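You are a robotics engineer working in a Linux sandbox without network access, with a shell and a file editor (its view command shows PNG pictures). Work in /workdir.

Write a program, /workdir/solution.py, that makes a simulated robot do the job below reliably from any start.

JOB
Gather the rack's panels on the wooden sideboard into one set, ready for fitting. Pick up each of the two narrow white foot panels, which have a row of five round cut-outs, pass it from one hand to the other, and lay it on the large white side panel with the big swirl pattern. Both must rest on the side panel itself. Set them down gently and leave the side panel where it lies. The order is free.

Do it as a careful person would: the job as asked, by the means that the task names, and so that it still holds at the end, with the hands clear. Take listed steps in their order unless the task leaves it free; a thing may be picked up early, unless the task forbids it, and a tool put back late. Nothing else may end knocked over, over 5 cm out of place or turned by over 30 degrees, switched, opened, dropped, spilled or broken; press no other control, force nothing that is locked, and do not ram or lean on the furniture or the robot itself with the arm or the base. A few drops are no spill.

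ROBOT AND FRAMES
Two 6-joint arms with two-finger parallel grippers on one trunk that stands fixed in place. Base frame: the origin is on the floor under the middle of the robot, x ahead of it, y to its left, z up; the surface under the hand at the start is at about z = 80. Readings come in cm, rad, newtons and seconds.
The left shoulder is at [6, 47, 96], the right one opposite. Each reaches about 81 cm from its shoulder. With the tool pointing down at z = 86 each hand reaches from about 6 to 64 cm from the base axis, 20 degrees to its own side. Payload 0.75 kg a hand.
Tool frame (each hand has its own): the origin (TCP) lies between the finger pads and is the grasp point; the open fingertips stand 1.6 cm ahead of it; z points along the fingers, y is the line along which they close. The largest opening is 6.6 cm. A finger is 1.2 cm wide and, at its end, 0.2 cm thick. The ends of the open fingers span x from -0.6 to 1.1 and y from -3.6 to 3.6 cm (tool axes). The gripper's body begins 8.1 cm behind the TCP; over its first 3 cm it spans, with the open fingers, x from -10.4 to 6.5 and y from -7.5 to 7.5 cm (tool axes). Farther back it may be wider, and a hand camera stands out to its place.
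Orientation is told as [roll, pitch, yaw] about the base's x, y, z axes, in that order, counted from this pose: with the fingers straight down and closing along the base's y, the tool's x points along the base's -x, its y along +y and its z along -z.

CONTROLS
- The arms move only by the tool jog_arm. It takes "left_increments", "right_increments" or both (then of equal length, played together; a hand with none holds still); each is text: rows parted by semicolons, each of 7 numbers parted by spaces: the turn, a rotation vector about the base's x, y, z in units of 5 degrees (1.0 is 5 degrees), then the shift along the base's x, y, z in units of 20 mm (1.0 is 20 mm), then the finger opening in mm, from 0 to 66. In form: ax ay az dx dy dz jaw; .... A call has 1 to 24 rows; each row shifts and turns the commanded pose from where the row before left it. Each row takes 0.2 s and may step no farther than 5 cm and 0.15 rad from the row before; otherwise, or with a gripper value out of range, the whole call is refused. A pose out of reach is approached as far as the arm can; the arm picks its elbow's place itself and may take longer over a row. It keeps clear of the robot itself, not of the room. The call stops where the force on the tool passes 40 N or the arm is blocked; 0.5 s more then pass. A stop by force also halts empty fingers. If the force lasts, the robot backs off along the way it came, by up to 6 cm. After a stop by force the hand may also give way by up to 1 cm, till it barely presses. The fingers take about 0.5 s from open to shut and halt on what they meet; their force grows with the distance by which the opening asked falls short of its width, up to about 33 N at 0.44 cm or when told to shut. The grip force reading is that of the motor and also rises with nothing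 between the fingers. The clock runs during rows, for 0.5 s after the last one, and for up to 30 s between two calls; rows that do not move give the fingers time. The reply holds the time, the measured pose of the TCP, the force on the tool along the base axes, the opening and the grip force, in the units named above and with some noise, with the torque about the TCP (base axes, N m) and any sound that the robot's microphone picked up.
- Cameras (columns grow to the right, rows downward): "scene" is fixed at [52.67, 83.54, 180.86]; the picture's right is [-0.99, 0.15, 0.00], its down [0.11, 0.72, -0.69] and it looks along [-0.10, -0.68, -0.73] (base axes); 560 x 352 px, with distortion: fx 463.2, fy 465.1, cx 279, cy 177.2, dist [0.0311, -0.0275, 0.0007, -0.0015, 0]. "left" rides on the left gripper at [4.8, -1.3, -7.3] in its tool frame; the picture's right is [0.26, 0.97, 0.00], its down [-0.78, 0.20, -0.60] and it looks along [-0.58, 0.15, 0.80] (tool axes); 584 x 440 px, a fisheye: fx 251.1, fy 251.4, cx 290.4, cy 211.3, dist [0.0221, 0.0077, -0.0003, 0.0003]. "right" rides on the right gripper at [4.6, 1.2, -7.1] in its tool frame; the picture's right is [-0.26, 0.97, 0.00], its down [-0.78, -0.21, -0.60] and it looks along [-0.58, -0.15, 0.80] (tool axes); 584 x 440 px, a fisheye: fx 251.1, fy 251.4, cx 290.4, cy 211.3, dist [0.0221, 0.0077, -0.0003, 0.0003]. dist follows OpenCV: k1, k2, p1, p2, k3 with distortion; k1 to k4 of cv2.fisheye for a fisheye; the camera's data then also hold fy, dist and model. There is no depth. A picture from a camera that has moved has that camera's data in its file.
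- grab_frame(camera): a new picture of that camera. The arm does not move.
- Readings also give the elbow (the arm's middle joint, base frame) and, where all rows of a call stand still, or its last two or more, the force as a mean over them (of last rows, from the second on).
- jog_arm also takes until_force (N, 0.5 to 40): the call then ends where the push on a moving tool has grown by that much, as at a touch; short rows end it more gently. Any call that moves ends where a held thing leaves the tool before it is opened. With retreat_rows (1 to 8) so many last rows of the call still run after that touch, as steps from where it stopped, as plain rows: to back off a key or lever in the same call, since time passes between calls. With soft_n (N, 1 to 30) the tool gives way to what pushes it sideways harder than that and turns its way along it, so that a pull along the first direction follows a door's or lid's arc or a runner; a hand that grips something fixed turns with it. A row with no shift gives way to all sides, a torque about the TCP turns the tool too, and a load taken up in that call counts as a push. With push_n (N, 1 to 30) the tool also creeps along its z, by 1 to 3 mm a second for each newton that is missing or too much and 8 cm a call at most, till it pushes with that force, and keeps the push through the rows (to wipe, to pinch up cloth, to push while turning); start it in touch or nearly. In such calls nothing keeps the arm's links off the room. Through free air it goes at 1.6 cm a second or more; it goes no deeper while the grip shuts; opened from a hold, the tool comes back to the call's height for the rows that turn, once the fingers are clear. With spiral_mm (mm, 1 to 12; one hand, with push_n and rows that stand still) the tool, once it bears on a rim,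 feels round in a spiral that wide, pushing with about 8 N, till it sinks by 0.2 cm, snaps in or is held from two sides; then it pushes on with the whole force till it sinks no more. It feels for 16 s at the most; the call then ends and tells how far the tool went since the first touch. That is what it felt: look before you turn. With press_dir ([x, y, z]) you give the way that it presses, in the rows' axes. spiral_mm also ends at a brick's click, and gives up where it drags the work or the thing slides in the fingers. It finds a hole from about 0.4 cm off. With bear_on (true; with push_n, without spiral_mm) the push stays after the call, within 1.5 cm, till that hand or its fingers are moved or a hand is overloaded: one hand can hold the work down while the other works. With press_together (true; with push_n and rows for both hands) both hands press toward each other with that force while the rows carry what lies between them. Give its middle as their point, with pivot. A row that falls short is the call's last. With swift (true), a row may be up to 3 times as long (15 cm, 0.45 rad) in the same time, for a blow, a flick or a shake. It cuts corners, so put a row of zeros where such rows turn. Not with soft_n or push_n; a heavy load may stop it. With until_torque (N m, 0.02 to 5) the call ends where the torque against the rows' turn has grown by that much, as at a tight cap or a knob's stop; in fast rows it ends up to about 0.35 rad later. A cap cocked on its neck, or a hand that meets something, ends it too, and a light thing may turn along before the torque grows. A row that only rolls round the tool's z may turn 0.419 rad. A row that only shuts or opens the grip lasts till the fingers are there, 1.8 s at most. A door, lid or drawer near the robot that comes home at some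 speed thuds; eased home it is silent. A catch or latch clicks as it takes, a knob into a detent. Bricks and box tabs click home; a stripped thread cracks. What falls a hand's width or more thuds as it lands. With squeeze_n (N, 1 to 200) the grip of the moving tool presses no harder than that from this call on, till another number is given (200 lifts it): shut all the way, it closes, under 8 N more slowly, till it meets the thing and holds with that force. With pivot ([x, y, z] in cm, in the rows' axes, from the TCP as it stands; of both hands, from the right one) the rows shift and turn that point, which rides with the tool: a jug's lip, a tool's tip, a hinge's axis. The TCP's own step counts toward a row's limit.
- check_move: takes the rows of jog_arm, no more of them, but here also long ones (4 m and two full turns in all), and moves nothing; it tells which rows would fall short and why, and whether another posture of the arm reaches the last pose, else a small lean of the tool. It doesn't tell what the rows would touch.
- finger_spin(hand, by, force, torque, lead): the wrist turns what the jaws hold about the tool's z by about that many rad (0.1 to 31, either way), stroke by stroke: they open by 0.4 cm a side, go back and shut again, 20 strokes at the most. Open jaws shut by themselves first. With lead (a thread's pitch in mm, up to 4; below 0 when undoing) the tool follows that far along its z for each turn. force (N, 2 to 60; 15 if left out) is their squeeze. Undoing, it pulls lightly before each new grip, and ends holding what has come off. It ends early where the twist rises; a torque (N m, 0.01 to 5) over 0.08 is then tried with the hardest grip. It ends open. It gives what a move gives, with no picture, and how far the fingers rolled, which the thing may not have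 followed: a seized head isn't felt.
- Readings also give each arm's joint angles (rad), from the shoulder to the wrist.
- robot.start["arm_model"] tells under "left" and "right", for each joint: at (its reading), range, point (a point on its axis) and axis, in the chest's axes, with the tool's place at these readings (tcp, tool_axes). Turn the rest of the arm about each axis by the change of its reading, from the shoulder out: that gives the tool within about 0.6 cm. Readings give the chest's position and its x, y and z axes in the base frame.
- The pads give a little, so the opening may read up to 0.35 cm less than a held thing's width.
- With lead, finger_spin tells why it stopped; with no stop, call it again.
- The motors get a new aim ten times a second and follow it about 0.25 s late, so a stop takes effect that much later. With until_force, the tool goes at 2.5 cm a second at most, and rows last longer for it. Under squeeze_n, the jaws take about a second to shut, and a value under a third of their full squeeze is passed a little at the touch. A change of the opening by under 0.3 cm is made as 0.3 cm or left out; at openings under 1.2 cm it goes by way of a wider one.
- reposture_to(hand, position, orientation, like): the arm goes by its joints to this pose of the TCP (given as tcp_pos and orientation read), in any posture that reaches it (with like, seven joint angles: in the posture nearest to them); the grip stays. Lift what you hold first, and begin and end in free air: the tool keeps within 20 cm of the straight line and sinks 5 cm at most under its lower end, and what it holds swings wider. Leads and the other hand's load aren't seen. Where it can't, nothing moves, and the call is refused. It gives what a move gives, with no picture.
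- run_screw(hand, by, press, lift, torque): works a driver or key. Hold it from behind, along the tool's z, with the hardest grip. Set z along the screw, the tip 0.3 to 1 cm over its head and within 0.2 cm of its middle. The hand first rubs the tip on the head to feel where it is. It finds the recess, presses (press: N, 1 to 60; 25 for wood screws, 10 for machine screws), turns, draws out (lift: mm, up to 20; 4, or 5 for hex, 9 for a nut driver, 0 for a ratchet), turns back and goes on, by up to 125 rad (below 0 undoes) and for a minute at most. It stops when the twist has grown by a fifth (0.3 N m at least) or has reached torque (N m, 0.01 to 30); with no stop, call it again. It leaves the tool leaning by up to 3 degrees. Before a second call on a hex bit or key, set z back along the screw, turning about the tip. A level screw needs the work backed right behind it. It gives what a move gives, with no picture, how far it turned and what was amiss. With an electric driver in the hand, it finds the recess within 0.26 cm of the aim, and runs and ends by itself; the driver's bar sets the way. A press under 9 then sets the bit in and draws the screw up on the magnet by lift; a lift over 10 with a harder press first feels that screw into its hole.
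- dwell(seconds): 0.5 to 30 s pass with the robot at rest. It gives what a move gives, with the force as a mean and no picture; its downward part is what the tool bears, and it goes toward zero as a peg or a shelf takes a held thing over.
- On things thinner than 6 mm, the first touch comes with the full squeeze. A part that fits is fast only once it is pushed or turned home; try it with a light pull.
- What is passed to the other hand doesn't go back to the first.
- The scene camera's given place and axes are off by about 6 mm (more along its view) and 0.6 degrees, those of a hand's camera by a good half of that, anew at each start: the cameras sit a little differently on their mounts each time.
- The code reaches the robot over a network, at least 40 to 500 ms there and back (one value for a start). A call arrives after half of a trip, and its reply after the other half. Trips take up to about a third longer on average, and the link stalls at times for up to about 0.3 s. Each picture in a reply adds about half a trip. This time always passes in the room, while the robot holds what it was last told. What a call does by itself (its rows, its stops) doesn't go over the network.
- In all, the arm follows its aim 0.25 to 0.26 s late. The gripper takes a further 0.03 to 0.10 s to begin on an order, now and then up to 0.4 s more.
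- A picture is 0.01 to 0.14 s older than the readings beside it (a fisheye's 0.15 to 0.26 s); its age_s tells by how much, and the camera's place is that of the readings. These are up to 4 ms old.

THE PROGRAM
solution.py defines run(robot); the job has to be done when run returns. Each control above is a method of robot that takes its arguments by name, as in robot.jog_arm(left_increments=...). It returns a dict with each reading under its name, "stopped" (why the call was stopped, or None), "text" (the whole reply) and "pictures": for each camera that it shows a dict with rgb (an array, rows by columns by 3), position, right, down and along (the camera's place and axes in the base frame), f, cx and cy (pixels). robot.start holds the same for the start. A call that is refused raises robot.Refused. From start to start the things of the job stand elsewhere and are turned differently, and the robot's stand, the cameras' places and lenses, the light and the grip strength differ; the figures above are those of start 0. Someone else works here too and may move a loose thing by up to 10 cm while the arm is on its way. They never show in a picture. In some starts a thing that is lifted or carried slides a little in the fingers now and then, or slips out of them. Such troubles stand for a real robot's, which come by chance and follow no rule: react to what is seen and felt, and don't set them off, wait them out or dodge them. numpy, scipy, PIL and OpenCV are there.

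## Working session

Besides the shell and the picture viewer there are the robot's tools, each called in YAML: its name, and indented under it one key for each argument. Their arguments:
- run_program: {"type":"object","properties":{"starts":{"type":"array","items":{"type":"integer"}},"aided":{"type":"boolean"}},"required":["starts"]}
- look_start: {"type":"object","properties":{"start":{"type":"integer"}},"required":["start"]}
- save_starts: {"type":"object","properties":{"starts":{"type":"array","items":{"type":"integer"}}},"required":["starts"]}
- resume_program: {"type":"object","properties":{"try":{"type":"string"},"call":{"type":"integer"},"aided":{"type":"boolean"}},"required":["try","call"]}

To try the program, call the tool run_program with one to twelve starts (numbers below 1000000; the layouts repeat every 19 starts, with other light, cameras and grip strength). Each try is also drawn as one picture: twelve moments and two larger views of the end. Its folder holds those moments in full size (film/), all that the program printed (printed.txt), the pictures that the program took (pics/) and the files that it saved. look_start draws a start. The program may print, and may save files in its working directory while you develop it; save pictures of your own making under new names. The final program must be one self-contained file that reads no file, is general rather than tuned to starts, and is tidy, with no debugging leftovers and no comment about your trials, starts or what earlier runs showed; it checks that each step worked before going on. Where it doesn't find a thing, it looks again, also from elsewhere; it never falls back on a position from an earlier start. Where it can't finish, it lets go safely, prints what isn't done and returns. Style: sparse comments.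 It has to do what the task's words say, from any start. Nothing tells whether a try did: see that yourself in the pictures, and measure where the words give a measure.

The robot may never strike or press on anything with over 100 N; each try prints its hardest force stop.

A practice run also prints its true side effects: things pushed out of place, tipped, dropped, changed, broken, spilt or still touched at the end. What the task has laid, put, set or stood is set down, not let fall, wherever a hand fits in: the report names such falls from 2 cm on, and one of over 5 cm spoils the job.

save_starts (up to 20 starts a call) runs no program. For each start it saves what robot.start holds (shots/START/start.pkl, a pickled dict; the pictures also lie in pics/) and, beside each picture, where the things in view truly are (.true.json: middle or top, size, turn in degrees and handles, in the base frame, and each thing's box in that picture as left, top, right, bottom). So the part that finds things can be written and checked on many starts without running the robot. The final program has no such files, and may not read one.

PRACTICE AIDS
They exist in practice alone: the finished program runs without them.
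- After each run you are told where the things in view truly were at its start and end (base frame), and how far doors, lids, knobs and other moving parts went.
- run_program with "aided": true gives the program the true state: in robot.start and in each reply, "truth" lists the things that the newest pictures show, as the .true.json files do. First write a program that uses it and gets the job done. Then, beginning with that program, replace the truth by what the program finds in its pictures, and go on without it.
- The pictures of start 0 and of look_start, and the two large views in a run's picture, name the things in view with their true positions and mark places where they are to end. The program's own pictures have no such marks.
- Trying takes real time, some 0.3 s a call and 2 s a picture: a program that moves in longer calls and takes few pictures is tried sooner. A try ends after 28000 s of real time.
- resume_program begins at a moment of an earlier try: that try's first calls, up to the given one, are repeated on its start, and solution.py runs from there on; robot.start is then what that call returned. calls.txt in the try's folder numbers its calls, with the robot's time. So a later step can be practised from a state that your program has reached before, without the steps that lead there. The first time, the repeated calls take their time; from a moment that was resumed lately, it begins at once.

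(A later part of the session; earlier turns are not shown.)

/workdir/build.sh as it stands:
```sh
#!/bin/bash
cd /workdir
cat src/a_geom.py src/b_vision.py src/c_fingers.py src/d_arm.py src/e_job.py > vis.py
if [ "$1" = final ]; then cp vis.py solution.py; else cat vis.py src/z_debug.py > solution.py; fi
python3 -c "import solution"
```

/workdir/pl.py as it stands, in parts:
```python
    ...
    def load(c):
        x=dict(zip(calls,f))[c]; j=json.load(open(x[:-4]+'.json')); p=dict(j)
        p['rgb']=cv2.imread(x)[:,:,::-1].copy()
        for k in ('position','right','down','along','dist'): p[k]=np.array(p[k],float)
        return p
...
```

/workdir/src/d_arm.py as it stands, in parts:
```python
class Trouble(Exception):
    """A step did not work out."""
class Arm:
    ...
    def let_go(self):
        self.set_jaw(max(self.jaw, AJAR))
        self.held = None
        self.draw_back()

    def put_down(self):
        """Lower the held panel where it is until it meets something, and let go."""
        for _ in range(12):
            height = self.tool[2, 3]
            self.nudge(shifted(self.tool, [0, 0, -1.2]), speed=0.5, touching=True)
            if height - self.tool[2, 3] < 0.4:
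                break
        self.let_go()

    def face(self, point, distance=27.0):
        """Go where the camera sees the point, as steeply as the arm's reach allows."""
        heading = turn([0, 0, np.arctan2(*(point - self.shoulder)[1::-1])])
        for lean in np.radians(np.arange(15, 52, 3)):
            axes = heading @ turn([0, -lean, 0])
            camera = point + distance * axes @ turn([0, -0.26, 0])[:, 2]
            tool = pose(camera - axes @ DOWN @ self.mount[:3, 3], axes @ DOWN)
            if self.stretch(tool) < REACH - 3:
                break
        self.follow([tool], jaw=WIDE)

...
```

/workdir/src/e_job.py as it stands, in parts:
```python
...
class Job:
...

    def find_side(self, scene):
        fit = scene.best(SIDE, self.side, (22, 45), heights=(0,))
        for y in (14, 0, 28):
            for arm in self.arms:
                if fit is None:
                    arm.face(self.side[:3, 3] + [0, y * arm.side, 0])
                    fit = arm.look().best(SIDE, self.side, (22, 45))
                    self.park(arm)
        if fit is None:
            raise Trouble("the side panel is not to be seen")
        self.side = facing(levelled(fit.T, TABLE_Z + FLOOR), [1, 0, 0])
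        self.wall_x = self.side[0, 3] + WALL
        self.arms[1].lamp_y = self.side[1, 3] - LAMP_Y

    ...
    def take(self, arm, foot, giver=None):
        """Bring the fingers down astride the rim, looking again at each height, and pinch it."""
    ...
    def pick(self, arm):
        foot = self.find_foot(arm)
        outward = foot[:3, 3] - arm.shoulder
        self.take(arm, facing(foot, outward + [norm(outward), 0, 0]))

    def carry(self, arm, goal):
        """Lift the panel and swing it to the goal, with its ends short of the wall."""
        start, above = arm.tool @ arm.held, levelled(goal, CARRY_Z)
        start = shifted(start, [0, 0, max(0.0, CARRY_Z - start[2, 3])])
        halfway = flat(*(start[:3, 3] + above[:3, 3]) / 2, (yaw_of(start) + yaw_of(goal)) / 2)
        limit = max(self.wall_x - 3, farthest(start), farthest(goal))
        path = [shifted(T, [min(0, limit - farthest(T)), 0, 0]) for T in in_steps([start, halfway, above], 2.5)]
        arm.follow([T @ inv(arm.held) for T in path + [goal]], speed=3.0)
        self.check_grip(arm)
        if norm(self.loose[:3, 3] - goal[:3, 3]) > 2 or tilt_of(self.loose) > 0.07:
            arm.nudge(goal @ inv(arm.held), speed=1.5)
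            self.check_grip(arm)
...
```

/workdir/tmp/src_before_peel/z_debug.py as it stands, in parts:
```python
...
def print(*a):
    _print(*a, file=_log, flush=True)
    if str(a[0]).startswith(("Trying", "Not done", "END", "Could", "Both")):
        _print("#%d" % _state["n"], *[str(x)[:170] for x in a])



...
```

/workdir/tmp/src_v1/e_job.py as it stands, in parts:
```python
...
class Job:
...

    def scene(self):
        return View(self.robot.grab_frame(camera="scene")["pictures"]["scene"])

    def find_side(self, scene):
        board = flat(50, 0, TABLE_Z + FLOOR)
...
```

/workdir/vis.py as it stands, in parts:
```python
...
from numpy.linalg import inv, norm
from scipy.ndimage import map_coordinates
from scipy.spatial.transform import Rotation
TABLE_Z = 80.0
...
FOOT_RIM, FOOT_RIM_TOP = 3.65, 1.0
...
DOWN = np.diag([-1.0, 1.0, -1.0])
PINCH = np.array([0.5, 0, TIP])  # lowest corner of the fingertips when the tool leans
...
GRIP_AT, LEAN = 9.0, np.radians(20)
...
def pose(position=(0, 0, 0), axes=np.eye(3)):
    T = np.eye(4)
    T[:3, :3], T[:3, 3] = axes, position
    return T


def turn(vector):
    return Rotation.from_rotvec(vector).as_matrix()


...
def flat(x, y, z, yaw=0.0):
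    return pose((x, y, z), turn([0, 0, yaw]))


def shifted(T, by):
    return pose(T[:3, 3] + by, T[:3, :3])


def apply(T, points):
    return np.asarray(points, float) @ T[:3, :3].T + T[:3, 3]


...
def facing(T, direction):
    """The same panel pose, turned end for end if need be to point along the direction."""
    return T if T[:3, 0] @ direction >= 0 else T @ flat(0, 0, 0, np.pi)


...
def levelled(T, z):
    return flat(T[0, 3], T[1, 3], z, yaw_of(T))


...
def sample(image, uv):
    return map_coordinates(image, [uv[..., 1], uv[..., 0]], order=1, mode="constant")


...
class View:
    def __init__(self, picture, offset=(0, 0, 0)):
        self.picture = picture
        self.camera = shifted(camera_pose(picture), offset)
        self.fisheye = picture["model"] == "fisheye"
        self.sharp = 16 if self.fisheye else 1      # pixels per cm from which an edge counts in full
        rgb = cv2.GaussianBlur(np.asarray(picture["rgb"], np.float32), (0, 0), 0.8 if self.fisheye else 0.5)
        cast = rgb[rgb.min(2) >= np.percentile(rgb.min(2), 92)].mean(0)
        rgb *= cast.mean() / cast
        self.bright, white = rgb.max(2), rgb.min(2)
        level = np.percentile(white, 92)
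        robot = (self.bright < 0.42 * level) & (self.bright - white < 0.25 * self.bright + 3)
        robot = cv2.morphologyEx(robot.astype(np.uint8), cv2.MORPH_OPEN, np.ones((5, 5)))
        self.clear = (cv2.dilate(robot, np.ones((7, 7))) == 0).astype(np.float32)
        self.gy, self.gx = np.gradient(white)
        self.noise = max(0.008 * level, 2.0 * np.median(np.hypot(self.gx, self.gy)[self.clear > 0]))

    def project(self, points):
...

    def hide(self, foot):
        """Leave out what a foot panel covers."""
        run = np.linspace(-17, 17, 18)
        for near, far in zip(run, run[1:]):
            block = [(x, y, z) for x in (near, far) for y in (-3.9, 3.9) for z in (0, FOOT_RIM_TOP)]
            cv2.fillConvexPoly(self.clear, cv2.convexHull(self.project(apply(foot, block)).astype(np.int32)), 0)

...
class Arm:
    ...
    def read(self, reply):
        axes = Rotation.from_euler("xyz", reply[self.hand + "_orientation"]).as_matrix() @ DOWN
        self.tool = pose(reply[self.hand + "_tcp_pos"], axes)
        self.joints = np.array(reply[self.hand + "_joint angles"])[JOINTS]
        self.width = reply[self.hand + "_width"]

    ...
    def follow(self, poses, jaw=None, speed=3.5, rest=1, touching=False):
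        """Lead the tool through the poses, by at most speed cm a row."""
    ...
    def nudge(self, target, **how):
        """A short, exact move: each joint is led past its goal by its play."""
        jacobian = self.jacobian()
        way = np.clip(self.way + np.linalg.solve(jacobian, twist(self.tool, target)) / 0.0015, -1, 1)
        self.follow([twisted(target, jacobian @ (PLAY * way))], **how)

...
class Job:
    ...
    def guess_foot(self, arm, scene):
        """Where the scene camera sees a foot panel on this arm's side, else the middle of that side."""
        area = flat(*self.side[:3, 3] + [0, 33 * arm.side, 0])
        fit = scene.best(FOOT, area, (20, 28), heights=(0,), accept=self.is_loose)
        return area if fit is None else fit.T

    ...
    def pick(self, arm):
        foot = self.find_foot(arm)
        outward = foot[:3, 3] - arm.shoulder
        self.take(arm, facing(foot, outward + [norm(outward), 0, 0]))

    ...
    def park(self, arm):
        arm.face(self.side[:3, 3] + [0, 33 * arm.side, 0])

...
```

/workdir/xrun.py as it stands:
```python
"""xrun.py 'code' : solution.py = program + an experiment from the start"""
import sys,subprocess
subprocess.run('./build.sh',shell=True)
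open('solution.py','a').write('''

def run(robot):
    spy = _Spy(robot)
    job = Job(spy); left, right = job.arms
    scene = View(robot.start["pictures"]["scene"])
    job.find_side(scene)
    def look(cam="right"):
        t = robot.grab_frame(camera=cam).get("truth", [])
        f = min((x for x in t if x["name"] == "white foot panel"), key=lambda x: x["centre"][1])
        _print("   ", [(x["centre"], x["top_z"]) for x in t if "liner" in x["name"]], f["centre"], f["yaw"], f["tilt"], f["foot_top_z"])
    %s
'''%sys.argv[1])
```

run_program:
  starts: [117,136,174,212,231,250]
  aided: true

```text
start 117: the program ran to its end; ended at 34 s after 34 calls; force stops 0; side effects: foot panel is still touched; picture: runs/049_start117/film.png
truly, at the start (base frame, cm): white foot panel middle [53.0, 25.5, 81.4], turned 90.0 degrees; white side panel middle [53.0, 0.0, 81.5], turned -180.0 degrees; white foot panel middle [47.3, -33.1, 81.5], turned -123.0 degrees; blue liner cloth middle [53.0, -33.8, 80.1], its own corners [[66.2, -58.6, 80.1], [65.8, -10.7, 80.1], [40.1, -9.7, 80.1], [40.5, -57.6, 80.1]], 100% lying open; top sideboard drawer middle [47.4, -20.0, 63.1], slid to 0.0 (shut 0.0, open 28.8)
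truly, at the end (base frame, cm): white foot panel middle [53.0, 25.5, 81.4], turned 90.0 degrees; white side panel middle [53.0, 0.0, 81.5], turned -180.0 degrees; white foot panel middle [46.8, -33.0, 83.6], turned -123.0 degrees; blue liner cloth middle [53.0, -33.8, 80.1], its own corners [[66.2, -58.6, 80.1], [65.8, -10.7, 80.1], [40.1, -9.7, 80.1], [40.5, -57.6, 80.1]], 100% lying open; top sideboard drawer middle [47.4, -20.0, 63.1], slid to 0.0 (shut 0.0, open 28.8)
truly, parts that move: top sideboard drawer slides from 0 (shut) to 288 (open) mm: 0 at the start, 0 to 0 on the way, 0 at the end
[80.2, 80.2, 80.2, 80.2, 80.2, 80.2]
    [([53.0, -33.8, 80.1], 80.2)] [47.3, -33.0, 81.5] -123.0 0 [80.1, 83.0]
    [([53.0, -33.8, 80.1], 80.2)] [46.8, -33.0, 83.6] -123.0 1 [81.8, 85.3]

start 136: the program ran to its end; ended at 46 s after 34 calls; force stops 0; side effects: foot panel is still touched; picture: runs/049_start136/film.png
truly, at the start (base frame, cm): white foot panel middle [53.0, 25.5, 81.4], turned 90.0 degrees; white side panel middle [53.0, 0.0, 81.5], turned -180.0 degrees; white foot panel middle [47.3, -33.1, 81.5], turned -123.0 degrees; blue liner cloth middle [53.0, -33.8, 80.1], its own corners [[66.2, -58.6, 80.1], [65.8, -10.7, 80.1], [40.1, -9.7, 80.1], [40.5, -57.6, 80.1]], 100% lying open
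truly, at the end (base frame, cm): white foot panel middle [53.0, 25.5, 81.4], turned 90.0 degrees; white side panel middle [53.0, 0.0, 81.5], turned -180.0 degrees; white foot panel middle [47.2, -33.0, 83.5], turned -124.0 degrees; blue liner cloth middle [53.0, -33.8, 80.1], its own corners [[66.3, -58.6, 80.1], [65.8, -10.6, 80.1], [40.1, -9.7, 80.1], [40.5, -57.6, 80.1]], 100% lying open; top sideboard drawer middle [47.4, -20.0, 63.1], slid to 0.0 (shut 0.0, open 28.8)
truly, parts that move: top sideboard drawer slides from 0 (shut) to 288 (open) mm: 0 at the start, 0 to 0 on the way, 0 at the end
[80.2, 80.2, 80.2, 80.2, 80.2, 80.2]
    [([53.0, -33.8, 80.1], 80.2)] [47.5, -33.0, 81.5] -124.0 0 [80.1, 83.0]
    [([53.0, -33.8, 80.1], 80.2)] [47.2, -33.0, 83.5] -124.0 1 [81.7, 85.3]

start 174: the program ran to its end; ended at 37 s after 34 calls; force stops 0; side effects: foot panel is still touched; picture: runs/049_start174/film.png
truly, at the start (base frame, cm): white foot panel middle [53.0, 25.5, 81.4], turned 90.0 degrees; white side panel middle [53.0, 0.0, 81.5], turned 180.0 degrees; white foot panel middle [47.3, -33.1, 81.5], turned -123.0 degrees; blue liner cloth middle [53.0, -33.9, 80.1], its own corners [[66.2, -58.6, 80.1], [65.8, -10.7, 80.1], [40.1, -9.7, 80.1], [40.5, -57.6, 80.1]], 100% lying open; top sideboard drawer middle [47.4, -20.0, 63.1], slid to 0.0 (shut 0.0, open 28.8); tape measure middle [65.0, 43.0, 83.3], turned 180.0 degrees
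truly, at the end (base frame, cm): white foot panel middle [53.0, 25.5, 81.4], turned 90.0 degrees; white side panel middle [53.0, 0.0, 81.5], turned 180.0 degrees; white foot panel middle [47.0, -32.7, 83.4], turned -123.0 degrees; blue liner cloth middle [53.0, -33.9, 80.1], its own corners [[66.2, -58.7, 80.1], [65.8, -10.7, 80.1], [40.1, -9.7, 80.1], [40.5, -57.6, 80.1]], 100% lying open; top sideboard drawer middle [47.4, -20.0, 63.1], slid to 0.0 (shut 0.0, open 28.8); tape measure middle [65.0, 43.0, 83.3], turned 180.0 degrees
truly, parts that move: top sideboard drawer slides from 0 (shut) to 288 (open) mm: 0 at the start, 0 to 0 on the way, 0 at the end
[80.2, 80.2, 80.2, 80.2, 80.2, 80.2]
    [([53.0, -33.9, 80.1], 80.2)] [47.4, -32.8, 81.5] -123.0 0 [80.1, 83.0]
    [([53.0, -33.9, 80.1], 80.2)] [47.0, -32.7, 83.4] -123.0 2 [81.5, 85.3]

start 212: the program ran to its end; ended at 41 s after 34 calls; force stops 0; side effects: foot panel is still touched; picture: runs/049_start212/film.png
truly, at the start (base frame, cm): white foot panel middle [53.0, 25.5, 81.4], turned 90.0 degrees; white side panel middle [53.0, 0.0, 81.5], turned 180.0 degrees; white foot panel middle [47.3, -33.1, 81.5], turned -123.0 degrees; blue liner cloth middle [53.0, -33.9, 80.1], its own corners [[66.2, -58.6, 80.1], [65.8, -10.7, 80.1], [40.1, -9.7, 80.1], [40.5, -57.6, 80.1]], 100% lying open; top sideboard drawer middle [47.4, -20.0, 63.1], slid to 0.0 (shut 0.0, open 28.8); tape measure middle [65.0, 43.0, 83.3], turned 180.0 degrees
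truly, at the end (base frame, cm): white foot panel middle [53.0, 25.5, 81.4], turned 90.0 degrees; white side panel middle [53.0, 0.0, 81.5], turned 180.0 degrees; white foot panel middle [46.7, -33.2, 83.5], turned -122.0 degrees; blue liner cloth middle [53.0, -33.8, 80.2], its own corners [[66.5, -57.9, 80.1], [65.8, -10.7, 80.1], [40.1, -9.7, 80.1], [40.7, -57.6, 80.1]], 100% lying open; top sideboard drawer middle [47.4, -20.0, 63.1], slid to 0.0 (shut 0.0, open 28.8); tape measure middle [65.0, 43.0, 83.3], turned 180.0 degrees
truly, parts that move: top sideboard drawer slides from 0 (shut) to 288 (open) mm: 0 at the start, 0 to 0 on the way, 0 at the end
[80.6, 80.4, 80.5, 80.4, 80.5, 80.5]
    [([53.0, -33.8, 80.1], 80.5)] [47.1, -33.2, 81.5] -122.0 0 [80.1, 83.0]
    [([53.0, -33.8, 80.2], 82.2)] [46.7, -33.2, 83.5] -122.0 1 [81.8, 85.3]

start 231: the program ran to its end; ended at 51 s after 36 calls; force stops 0; side effects: foot panel is still touched; picture: runs/049_start231/film.png
truly, at the start (base frame, cm): white foot panel middle [53.0, 25.5, 81.4], turned 90.0 degrees; white side panel middle [53.0, 0.0, 81.5], turned -180.0 degrees; white foot panel middle [47.3, -33.1, 81.5], turned -123.0 degrees; blue liner cloth middle [53.0, -33.8, 80.1], its own corners [[66.2, -58.6, 80.1], [65.8, -10.7, 80.1], [40.1, -9.7, 80.1], [40.5, -57.6, 80.1]], 100% lying open
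truly, at the end (base frame, cm): white foot panel middle [53.0, 25.5, 81.4], turned 90.0 degrees; white side panel middle [53.0, -0.1, 81.5], turned -180.0 degrees; white foot panel middle [46.2, -34.1, 83.5], turned -124.0 degrees; blue liner cloth middle [52.8, -34.0, 80.2], its own corners [[66.2, -58.3, 80.1], [65.8, -11.1, 80.1], [40.1, -9.7, 80.1], [40.4, -57.7, 80.1]], 100% lying open; top sideboard drawer middle [47.4, -20.0, 63.1], slid to 0.0 (shut 0.0, open 28.8)
truly, parts that move: top sideboard drawer slides from 0 (shut) to 288 (open) mm: 0 at the start, 0 to 0 on the way, 0 at the end
[80.9, 81.1, 81.0, 80.6, 80.6, 80.6]
    [([52.9, -34.0, 80.1], 80.6)] [46.7, -33.7, 81.5] -124.0 0 [80.1, 83.0]
    [([52.8, -34.0, 80.2], 82.2)] [46.2, -34.1, 83.5] -124.0 2 [81.8, 85.2]

start 250: the program ran to its end; ended at 47 s after 34 calls; force stops 0; side effects: foot panel is still touched; picture: runs/049_start250/film.png
truly, at the start (base frame, cm): white foot panel middle [53.0, 25.5, 81.4], turned 90.0 degrees; white side panel middle [53.0, 0.0, 81.5], turned 180.0 degrees; white foot panel middle [47.3, -33.1, 81.5], turned -123.0 degrees; blue liner cloth middle [53.0, -33.9, 80.1], its own corners [[66.2, -58.6, 80.1], [65.8, -10.7, 80.1], [40.1, -9.7, 80.1], [40.5, -57.6, 80.1]], 100% lying open; top sideboard drawer middle [47.4, -20.0, 63.1], slid to 0.0 (shut 0.0, open 28.8)
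truly, at the end (base frame, cm): white foot panel middle [53.0, 25.5, 81.4], turned 90.0 degrees; white side panel middle [53.0, 0.0, 81.5], turned 180.0 degrees; white foot panel middle [46.9, -33.0, 83.4], turned -122.0 degrees; blue liner cloth middle [53.0, -33.8, 80.2], its own corners [[66.5, -58.0, 80.1], [65.8, -10.7, 80.1], [40.1, -9.7, 80.1], [40.7, -57.6, 80.1]], 100% lying open; top sideboard drawer middle [47.4, -20.0, 63.1], slid to 0.0 (shut 0.0, open 28.8)
truly, parts that move: top sideboard drawer slides from 0 (shut) to 288 (open) mm: 0 at the start, 0 to 0 on the way, 0 at the end
[80.4, 80.4, 80.5, 80.4, 80.6, 80.5]
    [([53.0, -33.8, 80.1], 80.5)] [47.2, -33.1, 81.5] -123.0 0 [80.1, 83.0]
    [([53.0, -33.8, 80.2], 82.0)] [46.9, -33.0, 83.4] -122.0 2 [81.5, 85.3]
```

```bash
cd /workdir && cat > tmp/p1.txt <<'E'
def grip(panel, height, self=right):
        place = (-GRIP_AT - height * np.tan(LEAN), self.side * (FOOT_RIM - 0.35), height)
        return panel @ pose(place, turn([0, -LEAN, 0]) @ DOWN) @ pose(-PINCH)
    right.grip = grip
    job.park(right); job.loose=job.guess_foot(right,scene); job.pick(right); look("scene")
    T0 = right.tool
    right.nudge(shifted(T0, [0,0,1.0]), speed=0.5, touching=True)
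    right.follow([shifted(T0, [0,0,3])], speed=1); look("scene")
E
python3 xrun.py "$(cat tmp/p1.txt)"
cat > tmp/pop.py <<'E'
import re,glob,sys,numpy as np
for run in sys.argv[1:]:
  for d in sorted(glob.glob('runs/%s_start*'%run)):
    L=open(d+'/log.txt').read().splitlines()
    i=[k for k,l in enumerate(L) if l.startswith('== check_grip')][0]
    before=[l for l in L[:i] if 'off_grip' in l][-1].split('off_grip')[1]
    P=open(d+'/printed.txt').read().splitlines()
    tops=[re.search(r'\], ([\d.]+)\)',p)[1] for p in P if p.strip().startswith('[(')]
    T=[re.search(r"\('foot', (\[4[^]]*\]), ([-0-9.]+)",l) for l in L[:i+8] if 'TRUTH' in l]; T=[t for t in T if t][-1]
    print(d[5:].ljust(13),tops[0],tops[-1],re.sub(r' +',' ',before),T[1],T[2])
E
python3 tmp/pop.py 045 046 049
```

```text
045_start117  80.4 82.3  [0.22 0.01 0.46] [-0.04 -0.17 -0.04] [47.3, -33.2, 81.6] -123.0
045_start136  80.4 82.1  [ 0.11 -0.04 0.27] [-0.05 -0.23 -0.34] [47.3, -33.2, 81.5] -123.0
045_start174  80.4 82.0  [ 0.15 -0.06 0.31] [-0.11 -0.42 -0.3 ] [47.1, -33.3, 81.5] -123.0
045_start212  80.4 82.3  [ 0.18 -0.03 0.36] [-0.36 -0.07 -0.54] [47.2, -33.3, 81.6] -124.0
045_start231  80.3 80.6  [0.19 0.21 0.46] [ 0.06 -0.3 0.16] [47.4, -33.0, 81.5] -123.0
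045_start250  80.4 82.1  [0.21 0.06 0.29] [ 0.31 -0.14 0.16] [47.3, -33.1, 81.5] -123.0
046_start117  80.6 82.3  [0.2 0.09 0.34] [ 0.14 -0.19 -0.34] [47.2, -33.2, 81.8] -123.0
046_start136  80.2 80.2  [0.12 0.01 0.2 ] [-0.2 -0.24 -0.02] [47.2, -33.3, 81.7] -123.0
046_start174  80.3 80.3  [0.13 0.09 0.4 ] [-0.09 -0.06 0.12] [47.3, -33.0, 81.8] -123.0
046_start212  80.4 82.5  [ 0.19 -0.07 0.25] [ 0.29 -0.35 -0.35] [47.2, -33.4, 81.8] -123.0
046_start231  80.2 80.2  [ 0.24 -0.03 0.34] [-0.06 -0.12 -0.22] [47.1, -33.4, 81.7] -123.0
046_start250  80.6 82.4  [0.19 0.04 0.26] [ 0.16 -0.5 -0.17] [47.2, -33.2, 81.8] -123.0
049_start117  80.2 80.2  [0.08 0.02 0.36] [-0.13 -0.09 0.11] [47.3, -33.1, 81.5] -123.0
049_start136  80.2 80.2  [0.12 0.07 0.27] [ 0.11 0.24 -0.42] [47.5, -33.0, 81.6] -124.0
049_start174  80.2 80.2  [0.1 0.18 0.46] [-0.02 -0.02 -0.09] [47.5, -32.9, 81.6] -123.0
049_start212  80.5 82.2  [ 0.19 -0.11 0.3 ] [-0.3 -0.1 0.07] [47.2, -33.3, 81.5] -123.0
049_start231  80.6 82.2  [ 0.18 -0.31 0.31] [-0.35 -0.42 -0.42] [47.0, -33.5, 81.5] -123.0
049_start250  80.5 82.0  [0.1 0.04 0.28] [-0.29 0.21 0.2 ] [47.3, -33.1, 81.5] -123.0
```

run_program:
  starts: [117,136,174,212,231,250]
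  aided: true

```text
start 117: the program ran to its end; ended at 20 s after 18 calls; force stops 0; side effects: foot panel is still touched; picture: runs/050_start117/film.png
truly, at the start (base frame, cm): white foot panel middle [53.0, 25.5, 81.4], turned 90.0 degrees; white side panel middle [53.0, 0.0, 81.5], turned -180.0 degrees; white foot panel middle [47.3, -33.1, 81.5], turned -123.0 degrees; blue liner cloth middle [53.0, -33.8, 80.1], its own corners [[66.2, -58.6, 80.1], [65.8, -10.7, 80.1], [40.1, -9.7, 80.1], [40.5, -57.6, 80.1]], 100% lying open; top sideboard drawer middle [47.4, -20.0, 63.1], slid to 0.0 (shut 0.0, open 28.8)
truly, at the end (base frame, cm): white foot panel middle [53.0, 25.5, 81.4], turned 90.0 degrees; white side panel middle [53.0, 0.0, 81.5], turned -180.0 degrees; white foot panel middle [47.0, -32.7, 83.6], turned -122.0 degrees; blue liner cloth middle [53.1, -33.7, 80.2], its own corners [[66.8, -57.6, 80.1], [65.8, -10.7, 80.1], [40.1, -9.7, 80.1], [41.0, -57.6, 80.1]], 100% lying open; top sideboard drawer middle [47.4, -20.0, 63.1], slid to 0.0 (shut 0.0, open 28.8)
truly, parts that move: top sideboard drawer slides from 0 (shut) to 288 (open) mm: 0 at the start, 0 to 0 on the way, 0 at the end
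    [([53.0, -33.8, 80.1], 80.6)] [47.4, -32.8, 81.5] -123.0 0 [80.1, 83.0]
    [([53.1, -33.7, 80.2], 82.4)] [47.0, -32.7, 83.6] -122.0 1 [81.9, 85.3]

start 136: the program ran to its end; ended at 27 s after 18 calls; force stops 0; side effects: foot panel is still touched; picture: runs/050_start136/film.png
truly, at the start (base frame, cm): white foot panel middle [53.0, 25.5, 81.4], turned 90.0 degrees; white side panel middle [53.0, 0.0, 81.5], turned -180.0 degrees; white foot panel middle [47.3, -33.1, 81.5], turned -123.0 degrees; blue liner cloth middle [53.0, -33.8, 80.1], its own corners [[66.2, -58.6, 80.1], [65.8, -10.7, 80.1], [40.1, -9.7, 80.1], [40.5, -57.6, 80.1]], 100% lying open
truly, at the end (base frame, cm): white foot panel middle [53.0, 25.5, 81.4], turned 90.0 degrees; white side panel middle [53.0, 0.0, 81.5], turned -180.0 degrees; white foot panel middle [47.0, -33.1, 83.5], turned -123.0 degrees; blue liner cloth middle [53.0, -33.8, 80.2], its own corners [[66.7, -57.9, 80.1], [65.8, -10.7, 80.1], [40.1, -9.7, 80.1], [40.9, -57.6, 80.1]], 100% lying open; top sideboard drawer middle [47.4, -20.0, 63.1], slid to 0.0 (shut 0.0, open 28.8)
truly, parts that move: top sideboard drawer slides from 0 (shut) to 288 (open) mm: 0 at the start, 0 to 0 on the way, 0 at the end
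    [([53.0, -33.8, 80.1], 80.4)] [47.4, -33.0, 81.5] -123.0 0 [80.1, 83.0]
    [([53.0, -33.8, 80.2], 82.2)] [47.0, -33.1, 83.5] -123.0 2 [81.7, 85.3]

start 174: the program ran to its end; ended at 22 s after 18 calls; force stops 0; side effects: foot panel is still touched; picture: runs/050_start174/film.png
truly, at the start (base frame, cm): white foot panel middle [53.0, 25.5, 81.4], turned 90.0 degrees; white side panel middle [53.0, 0.0, 81.5], turned 180.0 degrees; white foot panel middle [47.3, -33.1, 81.5], turned -123.0 degrees; blue liner cloth middle [53.0, -33.9, 80.1], its own corners [[66.2, -58.6, 80.1], [65.8, -10.7, 80.1], [40.1, -9.7, 80.1], [40.5, -57.6, 80.1]], 100% lying open; top sideboard drawer middle [47.4, -20.0, 63.1], slid to 0.0 (shut 0.0, open 28.8); tape measure middle [65.0, 43.0, 83.3], turned 180.0 degrees
truly, at the end (base frame, cm): white foot panel middle [53.0, 25.5, 81.4], turned 90.0 degrees; white side panel middle [53.0, 0.0, 81.5], turned 180.0 degrees; white foot panel middle [47.1, -32.9, 83.6], turned -122.0 degrees; blue liner cloth middle [53.0, -33.8, 80.2], its own corners [[66.6, -57.9, 80.1], [65.8, -10.7, 80.1], [40.1, -9.7, 80.1], [40.9, -57.6, 80.1]], 100% lying open; top sideboard drawer middle [47.4, -20.0, 63.1], slid to 0.0 (shut 0.0, open 28.8); tape measure middle [65.0, 43.0, 83.3], turned 180.0 degrees
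truly, parts that move: top sideboard drawer slides from 0 (shut) to 288 (open) mm: 0 at the start, 0 to 0 on the way, 0 at the end
    [([53.0, -33.8, 80.1], 80.4)] [47.3, -33.0, 81.5] -123.0 0 [80.1, 83.0]
    [([53.0, -33.8, 80.2], 82.4)] [47.1, -32.9, 83.6] -122.0 2 [81.8, 85.4]

start 212: the program ran to its end; ended at 24 s after 18 calls; force stops 0; side effects: foot panel is still touched; picture: runs/050_start212/film.png
truly, at the start (base frame, cm): white foot panel middle [53.0, 25.5, 81.4], turned 90.0 degrees; white side panel middle [53.0, 0.0, 81.5], turned 180.0 degrees; white foot panel middle [47.3, -33.1, 81.5], turned -123.0 degrees; blue liner cloth middle [53.0, -33.9, 80.1], its own corners [[66.2, -58.6, 80.1], [65.8, -10.7, 80.1], [40.1, -9.7, 80.1], [40.5, -57.6, 80.1]], 100% lying open; top sideboard drawer middle [47.4, -20.0, 63.1], slid to 0.0 (shut 0.0, open 28.8); tape measure middle [65.0, 43.0, 83.3], turned 180.0 degrees
truly, at the end (base frame, cm): white foot panel middle [53.0, 25.5, 81.4], turned 90.0 degrees; white side panel middle [53.0, 0.0, 81.5], turned 180.0 degrees; white foot panel middle [46.9, -33.1, 83.5], turned -123.0 degrees; blue liner cloth middle [53.0, -33.8, 80.2], its own corners [[66.7, -57.8, 80.1], [65.8, -10.7, 80.1], [40.1, -9.7, 80.1], [40.9, -57.7, 80.1]], 100% lying open; top sideboard drawer middle [47.4, -20.0, 63.1], slid to 0.0 (shut 0.0, open 28.8); tape measure middle [65.0, 43.0, 83.3], turned 180.0 degrees
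truly, parts that move: top sideboard drawer slides from 0 (shut) to 288 (open) mm: 0 at the start, 0 to 0 on the way, 0 at the end
    [([53.0, -33.9, 80.1], 80.2)] [47.3, -33.1, 81.5] -124.0 0 [80.1, 83.0]
    [([53.0, -33.8, 80.2], 82.2)] [46.9, -33.1, 83.5] -123.0 1 [81.8, 85.2]

start 231: the program ran to its end; ended at 28 s after 18 calls; force stops 0; side effects: foot panel is still touched; picture: runs/050_start231/film.png
truly, at the start (base frame, cm): white foot panel middle [53.0, 25.5, 81.4], turned 90.0 degrees; white side panel middle [53.0, 0.0, 81.5], turned -180.0 degrees; white foot panel middle [47.3, -33.1, 81.5], turned -123.0 degrees; blue liner cloth middle [53.0, -33.8, 80.1], its own corners [[66.2, -58.6, 80.1], [65.8, -10.7, 80.1], [40.1, -9.7, 80.1], [40.5, -57.6, 80.1]], 100% lying open
truly, at the end (base frame, cm): white foot panel middle [53.0, 25.5, 81.4], turned 90.0 degrees; white side panel middle [53.0, 0.0, 81.5], turned -180.0 degrees; white foot panel middle [47.0, -33.1, 83.6], turned -123.0 degrees; blue liner cloth middle [53.0, -33.8, 80.1], its own corners [[66.2, -58.6, 80.1], [65.8, -10.7, 80.1], [40.1, -9.7, 80.1], [40.5, -57.6, 80.1]], 100% lying open; top sideboard drawer middle [47.4, -20.0, 63.1], slid to 0.0 (shut 0.0, open 28.8)
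truly, parts that move: top sideboard drawer slides from 0 (shut) to 288 (open) mm: 0 at the start, 0 to 0 on the way, 0 at the end
    [([53.0, -33.8, 80.1], 80.2)] [47.3, -33.1, 81.5] -123.0 0 [80.1, 83.0]
    [([53.0, -33.8, 80.1], 80.2)] [47.0, -33.1, 83.6] -123.0 1 [82.0, 85.2]

start 250: the program ran to its end; ended at 28 s after 18 calls; force stops 0; side effects: foot panel is still touched; picture: runs/050_start250/film.png
truly, at the start (base frame, cm): white foot panel middle [53.0, 25.5, 81.4], turned 90.0 degrees; white side panel middle [53.0, 0.0, 81.5], turned 180.0 degrees; white foot panel middle [47.3, -33.1, 81.5], turned -123.0 degrees; blue liner cloth middle [53.0, -33.9, 80.1], its own corners [[66.2, -58.6, 80.1], [65.8, -10.7, 80.1], [40.1, -9.7, 80.1], [40.5, -57.6, 80.1]], 100% lying open; top sideboard drawer middle [47.4, -20.0, 63.1], slid to 0.0 (shut 0.0, open 28.8)
truly, at the end (base frame, cm): white foot panel middle [53.0, 25.5, 81.4], turned 90.0 degrees; white side panel middle [53.0, 0.0, 81.5], turned 180.0 degrees; white foot panel middle [47.1, -32.8, 83.5], turned -123.0 degrees; blue liner cloth middle [53.1, -33.8, 80.2], its own corners [[66.8, -57.8, 80.1], [65.8, -10.7, 80.1], [40.1, -9.7, 80.1], [41.0, -57.7, 80.1]], 100% lying open; top sideboard drawer middle [47.4, -20.0, 63.1], slid to 0.0 (shut 0.0, open 28.8)
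truly, parts that move: top sideboard drawer slides from 0 (shut) to 288 (open) mm: 0 at the start, 0 to 0 on the way, 0 at the end
    [([53.0, -33.8, 80.1], 80.3)] [47.4, -32.9, 81.5] -123.0 0 [80.1, 83.0]
    [([53.1, -33.8, 80.2], 82.2)] [47.1, -32.8, 83.5] -123.0 2 [81.7, 85.3]
```

```bash
cd /workdir && for d in runs/031_start*; do echo -n "${d#runs/031_} "; grep -E "CLOTH|off_grip|TRUTH|check_grip" $d/log.txt | sed -E "s/TRUTH.*\('foot', (\[4[^]]*\]), ([-0-9.]+), ([0-9]+)\).*/T \1 \3/; s/ +/ /g; s/off_grip \[.* ([^ ]+) ?\] \[.*/o\1/; s/CLOTH \[\(.*\], (.*)\)\]/C \1/; s/== check_grip.*/PINCH/" | tail -n +5 | tr '\n' '|' | cut -c1-220; echo; done
```

```text
start117  o1.42| o0.2|PINCH| C 80.3| T [47.4, -33.1, 81.6] 1| o0.15|

start136  o1.39| C 80.5| T [47.4, -33.1, 81.6] 1| o0.13|PINCH| C 80.6| T [47.5, -33.3, 81.6] 1| o0.15|

start155  o1.42| T [47.4, -33.2, 81.5] 0| o0.19|PINCH| C 80.7| T [47.4, -33.1, 81.6] 2| o0.29|

start174  o1.46| T [47.4, -33.1, 81.5] 0| o0.17|PINCH| T [47.3, -33.2, 81.5] 0| o0.25|

start193  o1.31| T [47.5, -33.1, 81.5] 0| o0.16|PINCH| C 80.6| T [47.4, -33.1, 81.6] 1| o0.21|

start212  o1.43| T [47.4, -33.1, 81.5] 0| o0.18|PINCH| C 80.3| T [47.4, -33.3, 81.6] 1| o0.23|

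start231  o1.13| o0.18|PINCH| T [47.4, -33.0, 81.5] 0| o0.21|

start250  o1.37| T [47.4, -33.1, 81.5] 0| o0.19|PINCH| C 80.3| T [47.6, -33.1, 81.5] 1| o0.22|

start269  o1.48| T [47.3, -33.2, 81.5] 0| o0.2|PINCH| C 80.3| T [47.5, -33.2, 81.6] 1| o0.26|

start288  o1.57| T [47.4, -33.1, 81.5] 0| o0.17|PINCH| C 80.7| T [47.4, -33.2, 81.6] 1| o0.19|

start79  o1.44| o0.16|PINCH| T [47.4, -33.2, 81.5] 0| o0.19|

start98  o1.59| T [47.4, -33.1, 81.5] 0| o0.22|PINCH| C 80.3| T [47.4, -33.0, 81.6] 1| o0.26|
```

```bash
cd /workdir && python3 exp.py 'U=np.array([0.84,-0.545,0]); V=np.array([0.545,0.84,0])
    def roll(a0,a1):
        n=int(abs(a1-a0)/5); A=np.radians(np.linspace(a0,a1,n+1)); z=9.0*np.sin(A); v=3.65*(1-np.cos(A))
        jog([[*(-U*np.sign(a1-a0)),*(V*(v[k+1]-v[k])/2+[0,0,(z[k+1]-z[k])/2]),0] for k in range(n)]+[[0]*7])
    look(); roll(0,40); look(); roll(40,70); look(); mv(0,-3); look(); mv(0,-2); look(); up(3,0); look()'
```

```text
(no output)
```

resume_program:
  try: "049_start212"
  call: 34
  aided: true

```text
start 212: the program ran to its end; ended at 53 s after 11 calls; force stops 0; side effects: foot panel is still touched; picture: runs/051_start212/film.png
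truly, at the start (base frame, cm): white foot panel middle [53.0, 25.5, 81.4], turned 90.0 degrees; white side panel middle [53.0, 0.0, 81.5], turned 180.0 degrees; white foot panel middle [47.3, -33.1, 81.5], turned -123.0 degrees; blue liner cloth middle [53.0, -33.9, 80.1], its own corners [[66.2, -58.6, 80.1], [65.8, -10.7, 80.1], [40.1, -9.7, 80.1], [40.5, -57.6, 80.1]], 100% lying open; top sideboard drawer middle [47.4, -20.0, 63.1], slid to 0.0 (shut 0.0, open 28.8); tape measure middle [65.0, 43.0, 83.3], turned 180.0 degrees
truly, at the end (base frame, cm): white foot panel middle [53.0, 25.5, 81.4], turned 90.0 degrees; white side panel middle [53.3, -0.5, 81.5], turned -179.0 degrees; white foot panel middle [43.7, -36.5, 91.2], turned -95.0 degrees; blue liner cloth middle [51.9, -34.8, 80.8], its own corners [[67.9, -51.1, 80.1], [64.8, -16.2, 80.1], [40.5, -10.0, 80.1], [43.3, -57.6, 80.1]], 81% lying open; top sideboard drawer middle [47.4, -20.0, 63.1], slid to 0.0 (shut 0.0, open 28.8); tape measure middle [65.0, 43.0, 83.3], turned 180.0 degrees; desk lamp plug middle [73.8, -59.0, 93.0], turned -90.0 degrees
truly, parts that move: top sideboard drawer slides from 0 (shut) to 288 (open) mm: 0 at the start, 0 to 0 on the way, 0 at the end
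    [([53.0, -33.8, 80.2], 82.2)] [46.7, -33.2, 83.6] -122.0 1 [81.8, 85.3]
[38.6, -29.21, 91.49] [-10.4, -10.9, -0.1] 0.23 
    [([53.3, -33.2, 80.5], 85.2)] [46.2, -32.5, 88.0] -116.0 39 [81.2, 94.7]
[39.63, -27.85, 94.1] [-13.4, -14.6, 0.7] 0.23 
    [([53.0, -33.2, 80.4], 84.4)] [46.3, -32.5, 89.6] -99.0 69 [80.6, 98.6]
[38.14, -30.2, 93.13] [13.7, 14.9, -5.8] 0.23 
    [([52.4, -33.9, 80.4], 83.5)] [44.7, -35.0, 88.7] -98.0 71 [79.7, 97.6]
[37.33, -31.8, 93.17] [12.1, 13.7, -6.3] 0.23 
    [([52.1, -34.7, 80.4], 83.5)] [43.8, -36.6, 88.7] -98.0 71 [79.7, 97.6]
[37.21, -31.86, 95.82] [0.0, 0.8, -8.8] 0.23 
    [([51.9, -34.8, 80.8], 85.7)] [43.7, -36.5, 91.2] -95.0 71 [81.9, 100.4]
```

View /workdir/runs/051_start212/film.png

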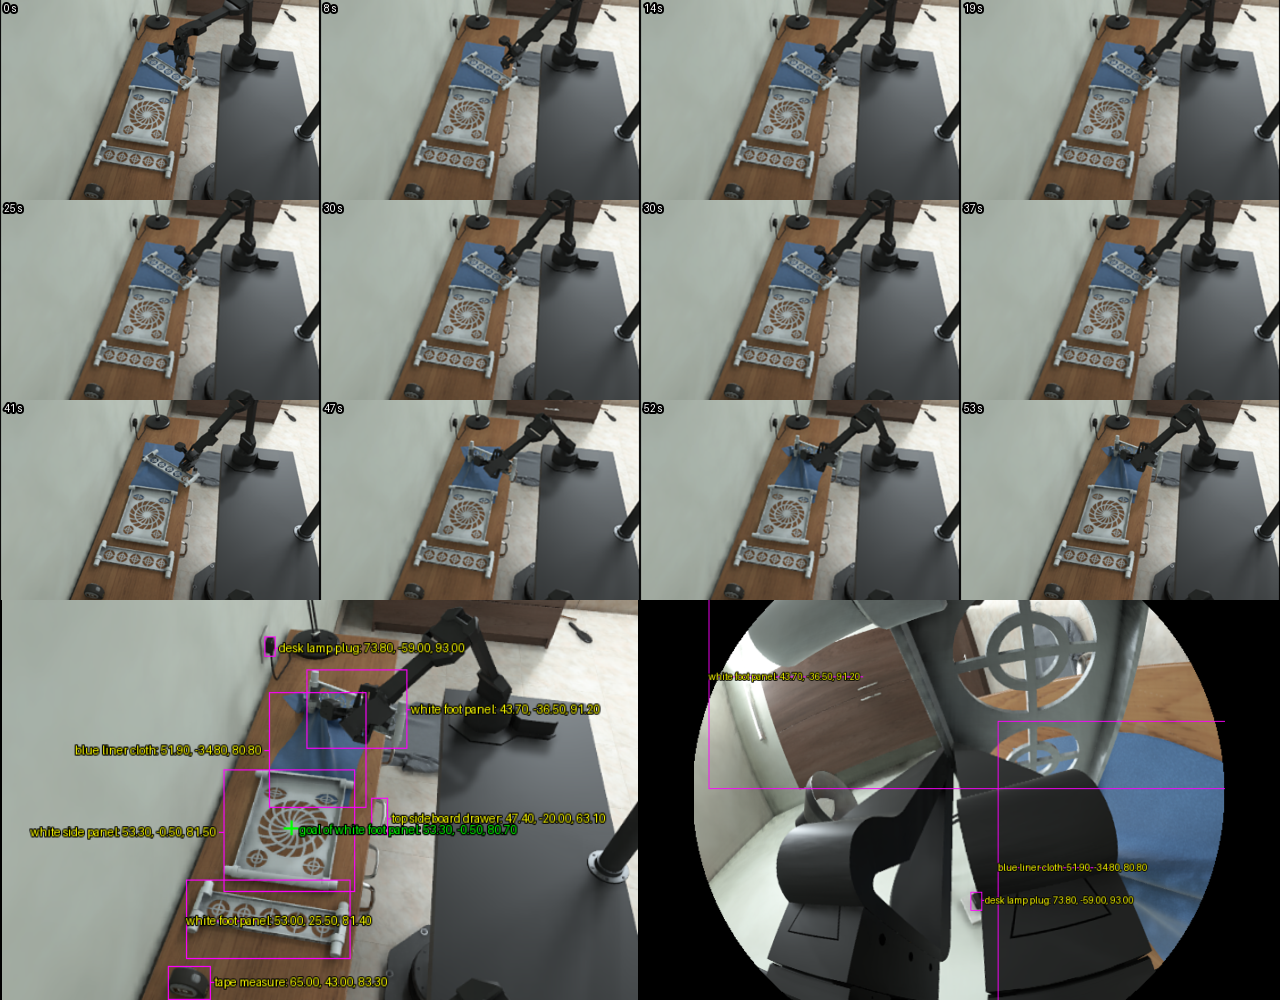

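```bash
cd /workdir && rm -rf src && cp -r tmp/src_before_peel src && ./build.sh && rm -f log.txt && python3 tmp/depth.py 01 02 2>&1 | head -40; python3 - <<'E'
import cv2,numpy as np,glob,json,re
def warmth(f):
    rgb=cv2.GaussianBlur(cv2.imread(f)[...,::-1].astype(np.float32),(0,0),0.5)
    cast = rgb[rgb.min(2) >= np.percentile(rgb.min(2), 92)].mean(0); rgb*=cast.mean()/cast
    return (rgb[...,0]-rgb[...,2])/(rgb[...,0]+rgb[...,2]+20)
for run in ('031','044','050'):
    out=[]
    for d in sorted(glob.glob('runs/%s_start*'%run)):
        f=[x for x in sorted(glob.glob(d+'/pics/*scene.png')) if '/000_' not in x]
        a,b=warmth(f[0]),warmth(f[-1])
        P=open(d+'/printed.txt').read().splitlines()
        tops=[re.search(r'\], ([\d.]+)\)',p)[1] for p in P if p.strip().startswith('[(')]
        out.append('%s:%d'%(tops[-1],((a<-0.1)&(b>0.1)).sum()))
    print(run,' '.join(out))
E
```

```text
('left', 'table') 65 looks [ 0  0  0  0 64  0  0  1]
   h before     [1.1  1.31 1.47 1.58 1.75]
   h final      [0.12 0.15 0.18 0.23 0.34]
   dz panel     [-0.13 -0.03  0.01  0.05  0.09]
   err z        [-0.22  0.15  0.21  0.24  0.3 ]
   err z before [-0.28 -0.18  0.03  0.13  0.25]
   dF           [-4.5   1.14  3.4   5.4   7.4 ]
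('right', 'pass') 61 looks [ 0  0  0  0 55  2  0  1  0  0  1  0  0  0  0  0  2]
   h before     [0.57 1.   1.45 2.17 7.12]
   h final      [0.16 0.22 0.28 0.35 7.69]
   dz panel     [-0.59 -0.22 -0.1   0.02  0.31]
   err z        [-0.7  -0.1   0.12  0.27  0.92]
   err z before [-0.7  -0.54 -0.07  0.66  1.02]
   dF           [-8.5 -6.6 -0.4  2.  10.3]
('right', 'table') 67 looks [ 0  0  0  0 65  0  1  1]
   h before     [1.13 1.3  1.46 1.6  1.83]
   h final      [0.12 0.15 0.17 0.22 0.27]
   dz panel     [-0.1  -0.05  0.    0.04  0.2 ]
   err z        [0.02 0.05 0.13 0.19 0.26]
   err z before [-0.28 -0.18 -0.05  0.07  0.35]
   dF           [-1.3   0.12  2.3   4.42  6.9 ]
('left', 'pass') 58 looks [ 0  0  0  0 58]
   h before     [0.67 1.2  1.44 1.65 2.51]
   h final      [0.16 0.19 0.24 0.32 0.39]
   dz panel     [-0.3  -0.22 -0.11 -0.02  0.03]
   err z        [-0.36 -0.13  0.11  0.2   0.35]
   err z before [-0.62 -0.27 -0.06  0.12  0.98]
   dF           [-9.8  -7.29 -2.05  4.85 11.1 ]
031 87.7:195 88.6:379 89.0:143 88.5:226 88.8:1290 81.8:26 88.8:97 80.3:0 80.3:0 87.0:137 80.2:3 80.3:0
044 86.5:260 86.7:358 80.2:0 86.5:201 80.2:0 86.6:234 86.6:108 84.8:185 80.2:1 80.2:6 80.5:0 80.3:0
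050 82.4:3 82.2:0 82.4:0 82.2:2 80.2:0 82.2:0
```

```bash
cd /workdir && python3 - <<'E'
s=open('src/b_vision.py').read()
s=s.replace('''        self.bright, white = rgb.max(2), rgb.min(2)
''','''        self.bright, white = rgb.max(2), rgb.min(2)
        self.warm = (rgb[..., 0] - rgb[..., 2]) / (rgb[..., 0] + rgb[..., 2] + 20)
''')
s=s.replace('''    def hide(self, foot):''','''    def bared(self, earlier, place):
        """The area of the table about the place, in square cm, that was blue cloth earlier and is wood now."""
        x, y = np.meshgrid(*[np.arange(-32, 32, 0.5)] * 2)
        uv = self.project(apply(levelled(place, TABLE_Z), np.stack([x, y, 0 * x], -1)))
        changed = (sample(earlier.warm, uv) < -0.1) & (sample(self.warm, uv) > 0.1)
        return binary_erosion(changed, np.ones((2, 2))).sum() / 4

    def hide(self, foot):''')
open('src/b_vision.py','w').write(s)
s=open('src/a_geom.py').read()
s=s.replace('import map_coordinates','import binary_erosion, map_coordinates')
open('src/a_geom.py','w').write(s)
E
./build.sh; rm -f log.txt; cat runs/044_start79/pics/*scene.json | head -c 500; echo; python3 - <<'E'
import sys; sys.path.insert(0,'/workdir')
from vis import *
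import glob,json,re
from PIL import Image
def view(f):
    p=json.load(open(f[:-4]+'.json')); p['rgb']=np.array(Image.open(f).convert('RGB')); return View(p)
for run in ('031','044'):
    out=[]
    for d in sorted(glob.glob('runs/%s_start*'%run)):
        f=[x for x in sorted(glob.glob(d+'/pics/*scene.png')) if '/000_' not in x]
        P=open(d+'/printed.txt').read().splitlines()
        tops=[re.search(r'\], ([\d.]+)\)',p)[1] for p in P if p.strip().startswith('[(')]
        out.append('%s:%.0f'%(tops[-1],view(f[-1]).bared(view(f[0]),flat(47,-33,80,-0.57))))
    print(run,' '.join(out))
E
```

```text
{"position": [47.67, 130.56, 187.18], "right": [-1.0, 0.0015, 0.0], "down": [0.0009, 0.5813, -0.8137], "along": [-0.0012, -0.8137, -0.5813], "f": 467.7, "cx": 279.0, "cy": 177.2, "fy": 469.7, "dist": [0.0311, -0.0275, 0.0007, -0.0015, 0], "model": "radial", "age_s": 0.046}{"position": [47.67, 130.56, 187.18], "right": [-1.0, 0.0015, 0.0], "down": [0.0009, 0.5813, -0.8137], "along": [-0.0012, -0.8137, -0.5813], "f": 467.7, "cx": 279.0, "cy": 177.2, "fy": 469.7, "dist": [0.0311, -0.0275, 0.0007, -
031 87.7:21 88.6:43 89.0:26 88.5:48 88.8:43 81.8:2 88.8:14 80.3:0 80.3:0 87.0:21 80.2:0 80.3:0
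044 86.5:37 86.7:42 80.2:0 86.5:42 80.2:0 86.6:31 86.6:20 84.8:27 80.2:0 80.2:0 80.5:0 80.3:0
```

```bash
cd /workdir && python3 - <<'E'
s=open('src/e_job.py').read()
s=s.replace('''        self.take(arm, facing(foot, outward + [norm(outward), 0, 0]))
''','''        self.take(arm, facing(foot, outward + [norm(outward), 0, 0]))
        self.lift(arm)

    def lift(self, arm):
        """Raise the panel a little, and put it back if the cloth under it comes along."""
        before, start = self.scene(), arm.tool
        arm.follow([shifted(start, [0, 0, 6.5])], speed=3.0)
        if self.scene().bared(before, self.loose) > 7 and arm.holding:
            arm.follow([shifted(start, [0, 0, 1.5])], speed=1.5)
            arm.nudge(start, speed=0.4, touching=True)
            arm.let_go()
            raise Trouble("the cloth clings to the foot panel")
''')
s=s.replace('''    def find_side(self, scene):''','''    def scene(self):
        return View(self.robot.grab_frame(camera="scene")["pictures"]["scene"])

    def find_side(self, scene):''')
open('src/e_job.py','w').write(s)
s=open('src/d_arm.py').read()
a=s.index('    def put_down(self):'); b=s.index('    def face(self')
s=s[:a]+'''    def put_down(self):
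        """Lower the held panel where it is until it sinks no more or is at table height, and let go."""
        start, heights = self.tool, [np.inf] * 2
        for drop in np.arange(0.5, (start @ self.held)[2, 3] - TABLE_Z + 0.5, 0.5):
            self.nudge(shifted(start, [0, 0, -drop]), speed=0.3, touching=True)
            heights.append(self.tool[2, 3])
            if heights[-3] - heights[-1] < 0.35:
                break
        self.let_go()

'''+s[b:]
open('src/d_arm.py','w').write(s)
s=open('src/z_debug.py').read()
s+='''

_bared = View.bared
def _bared2(self, *a):
    r = _bared(self, *a)
    print("      BARED", r)
    return r
View.bared = _bared2
'''
open('src/z_debug.py','w').write(s)
E
./build.sh; rm -f log.txt
```

```text
(no output)
```

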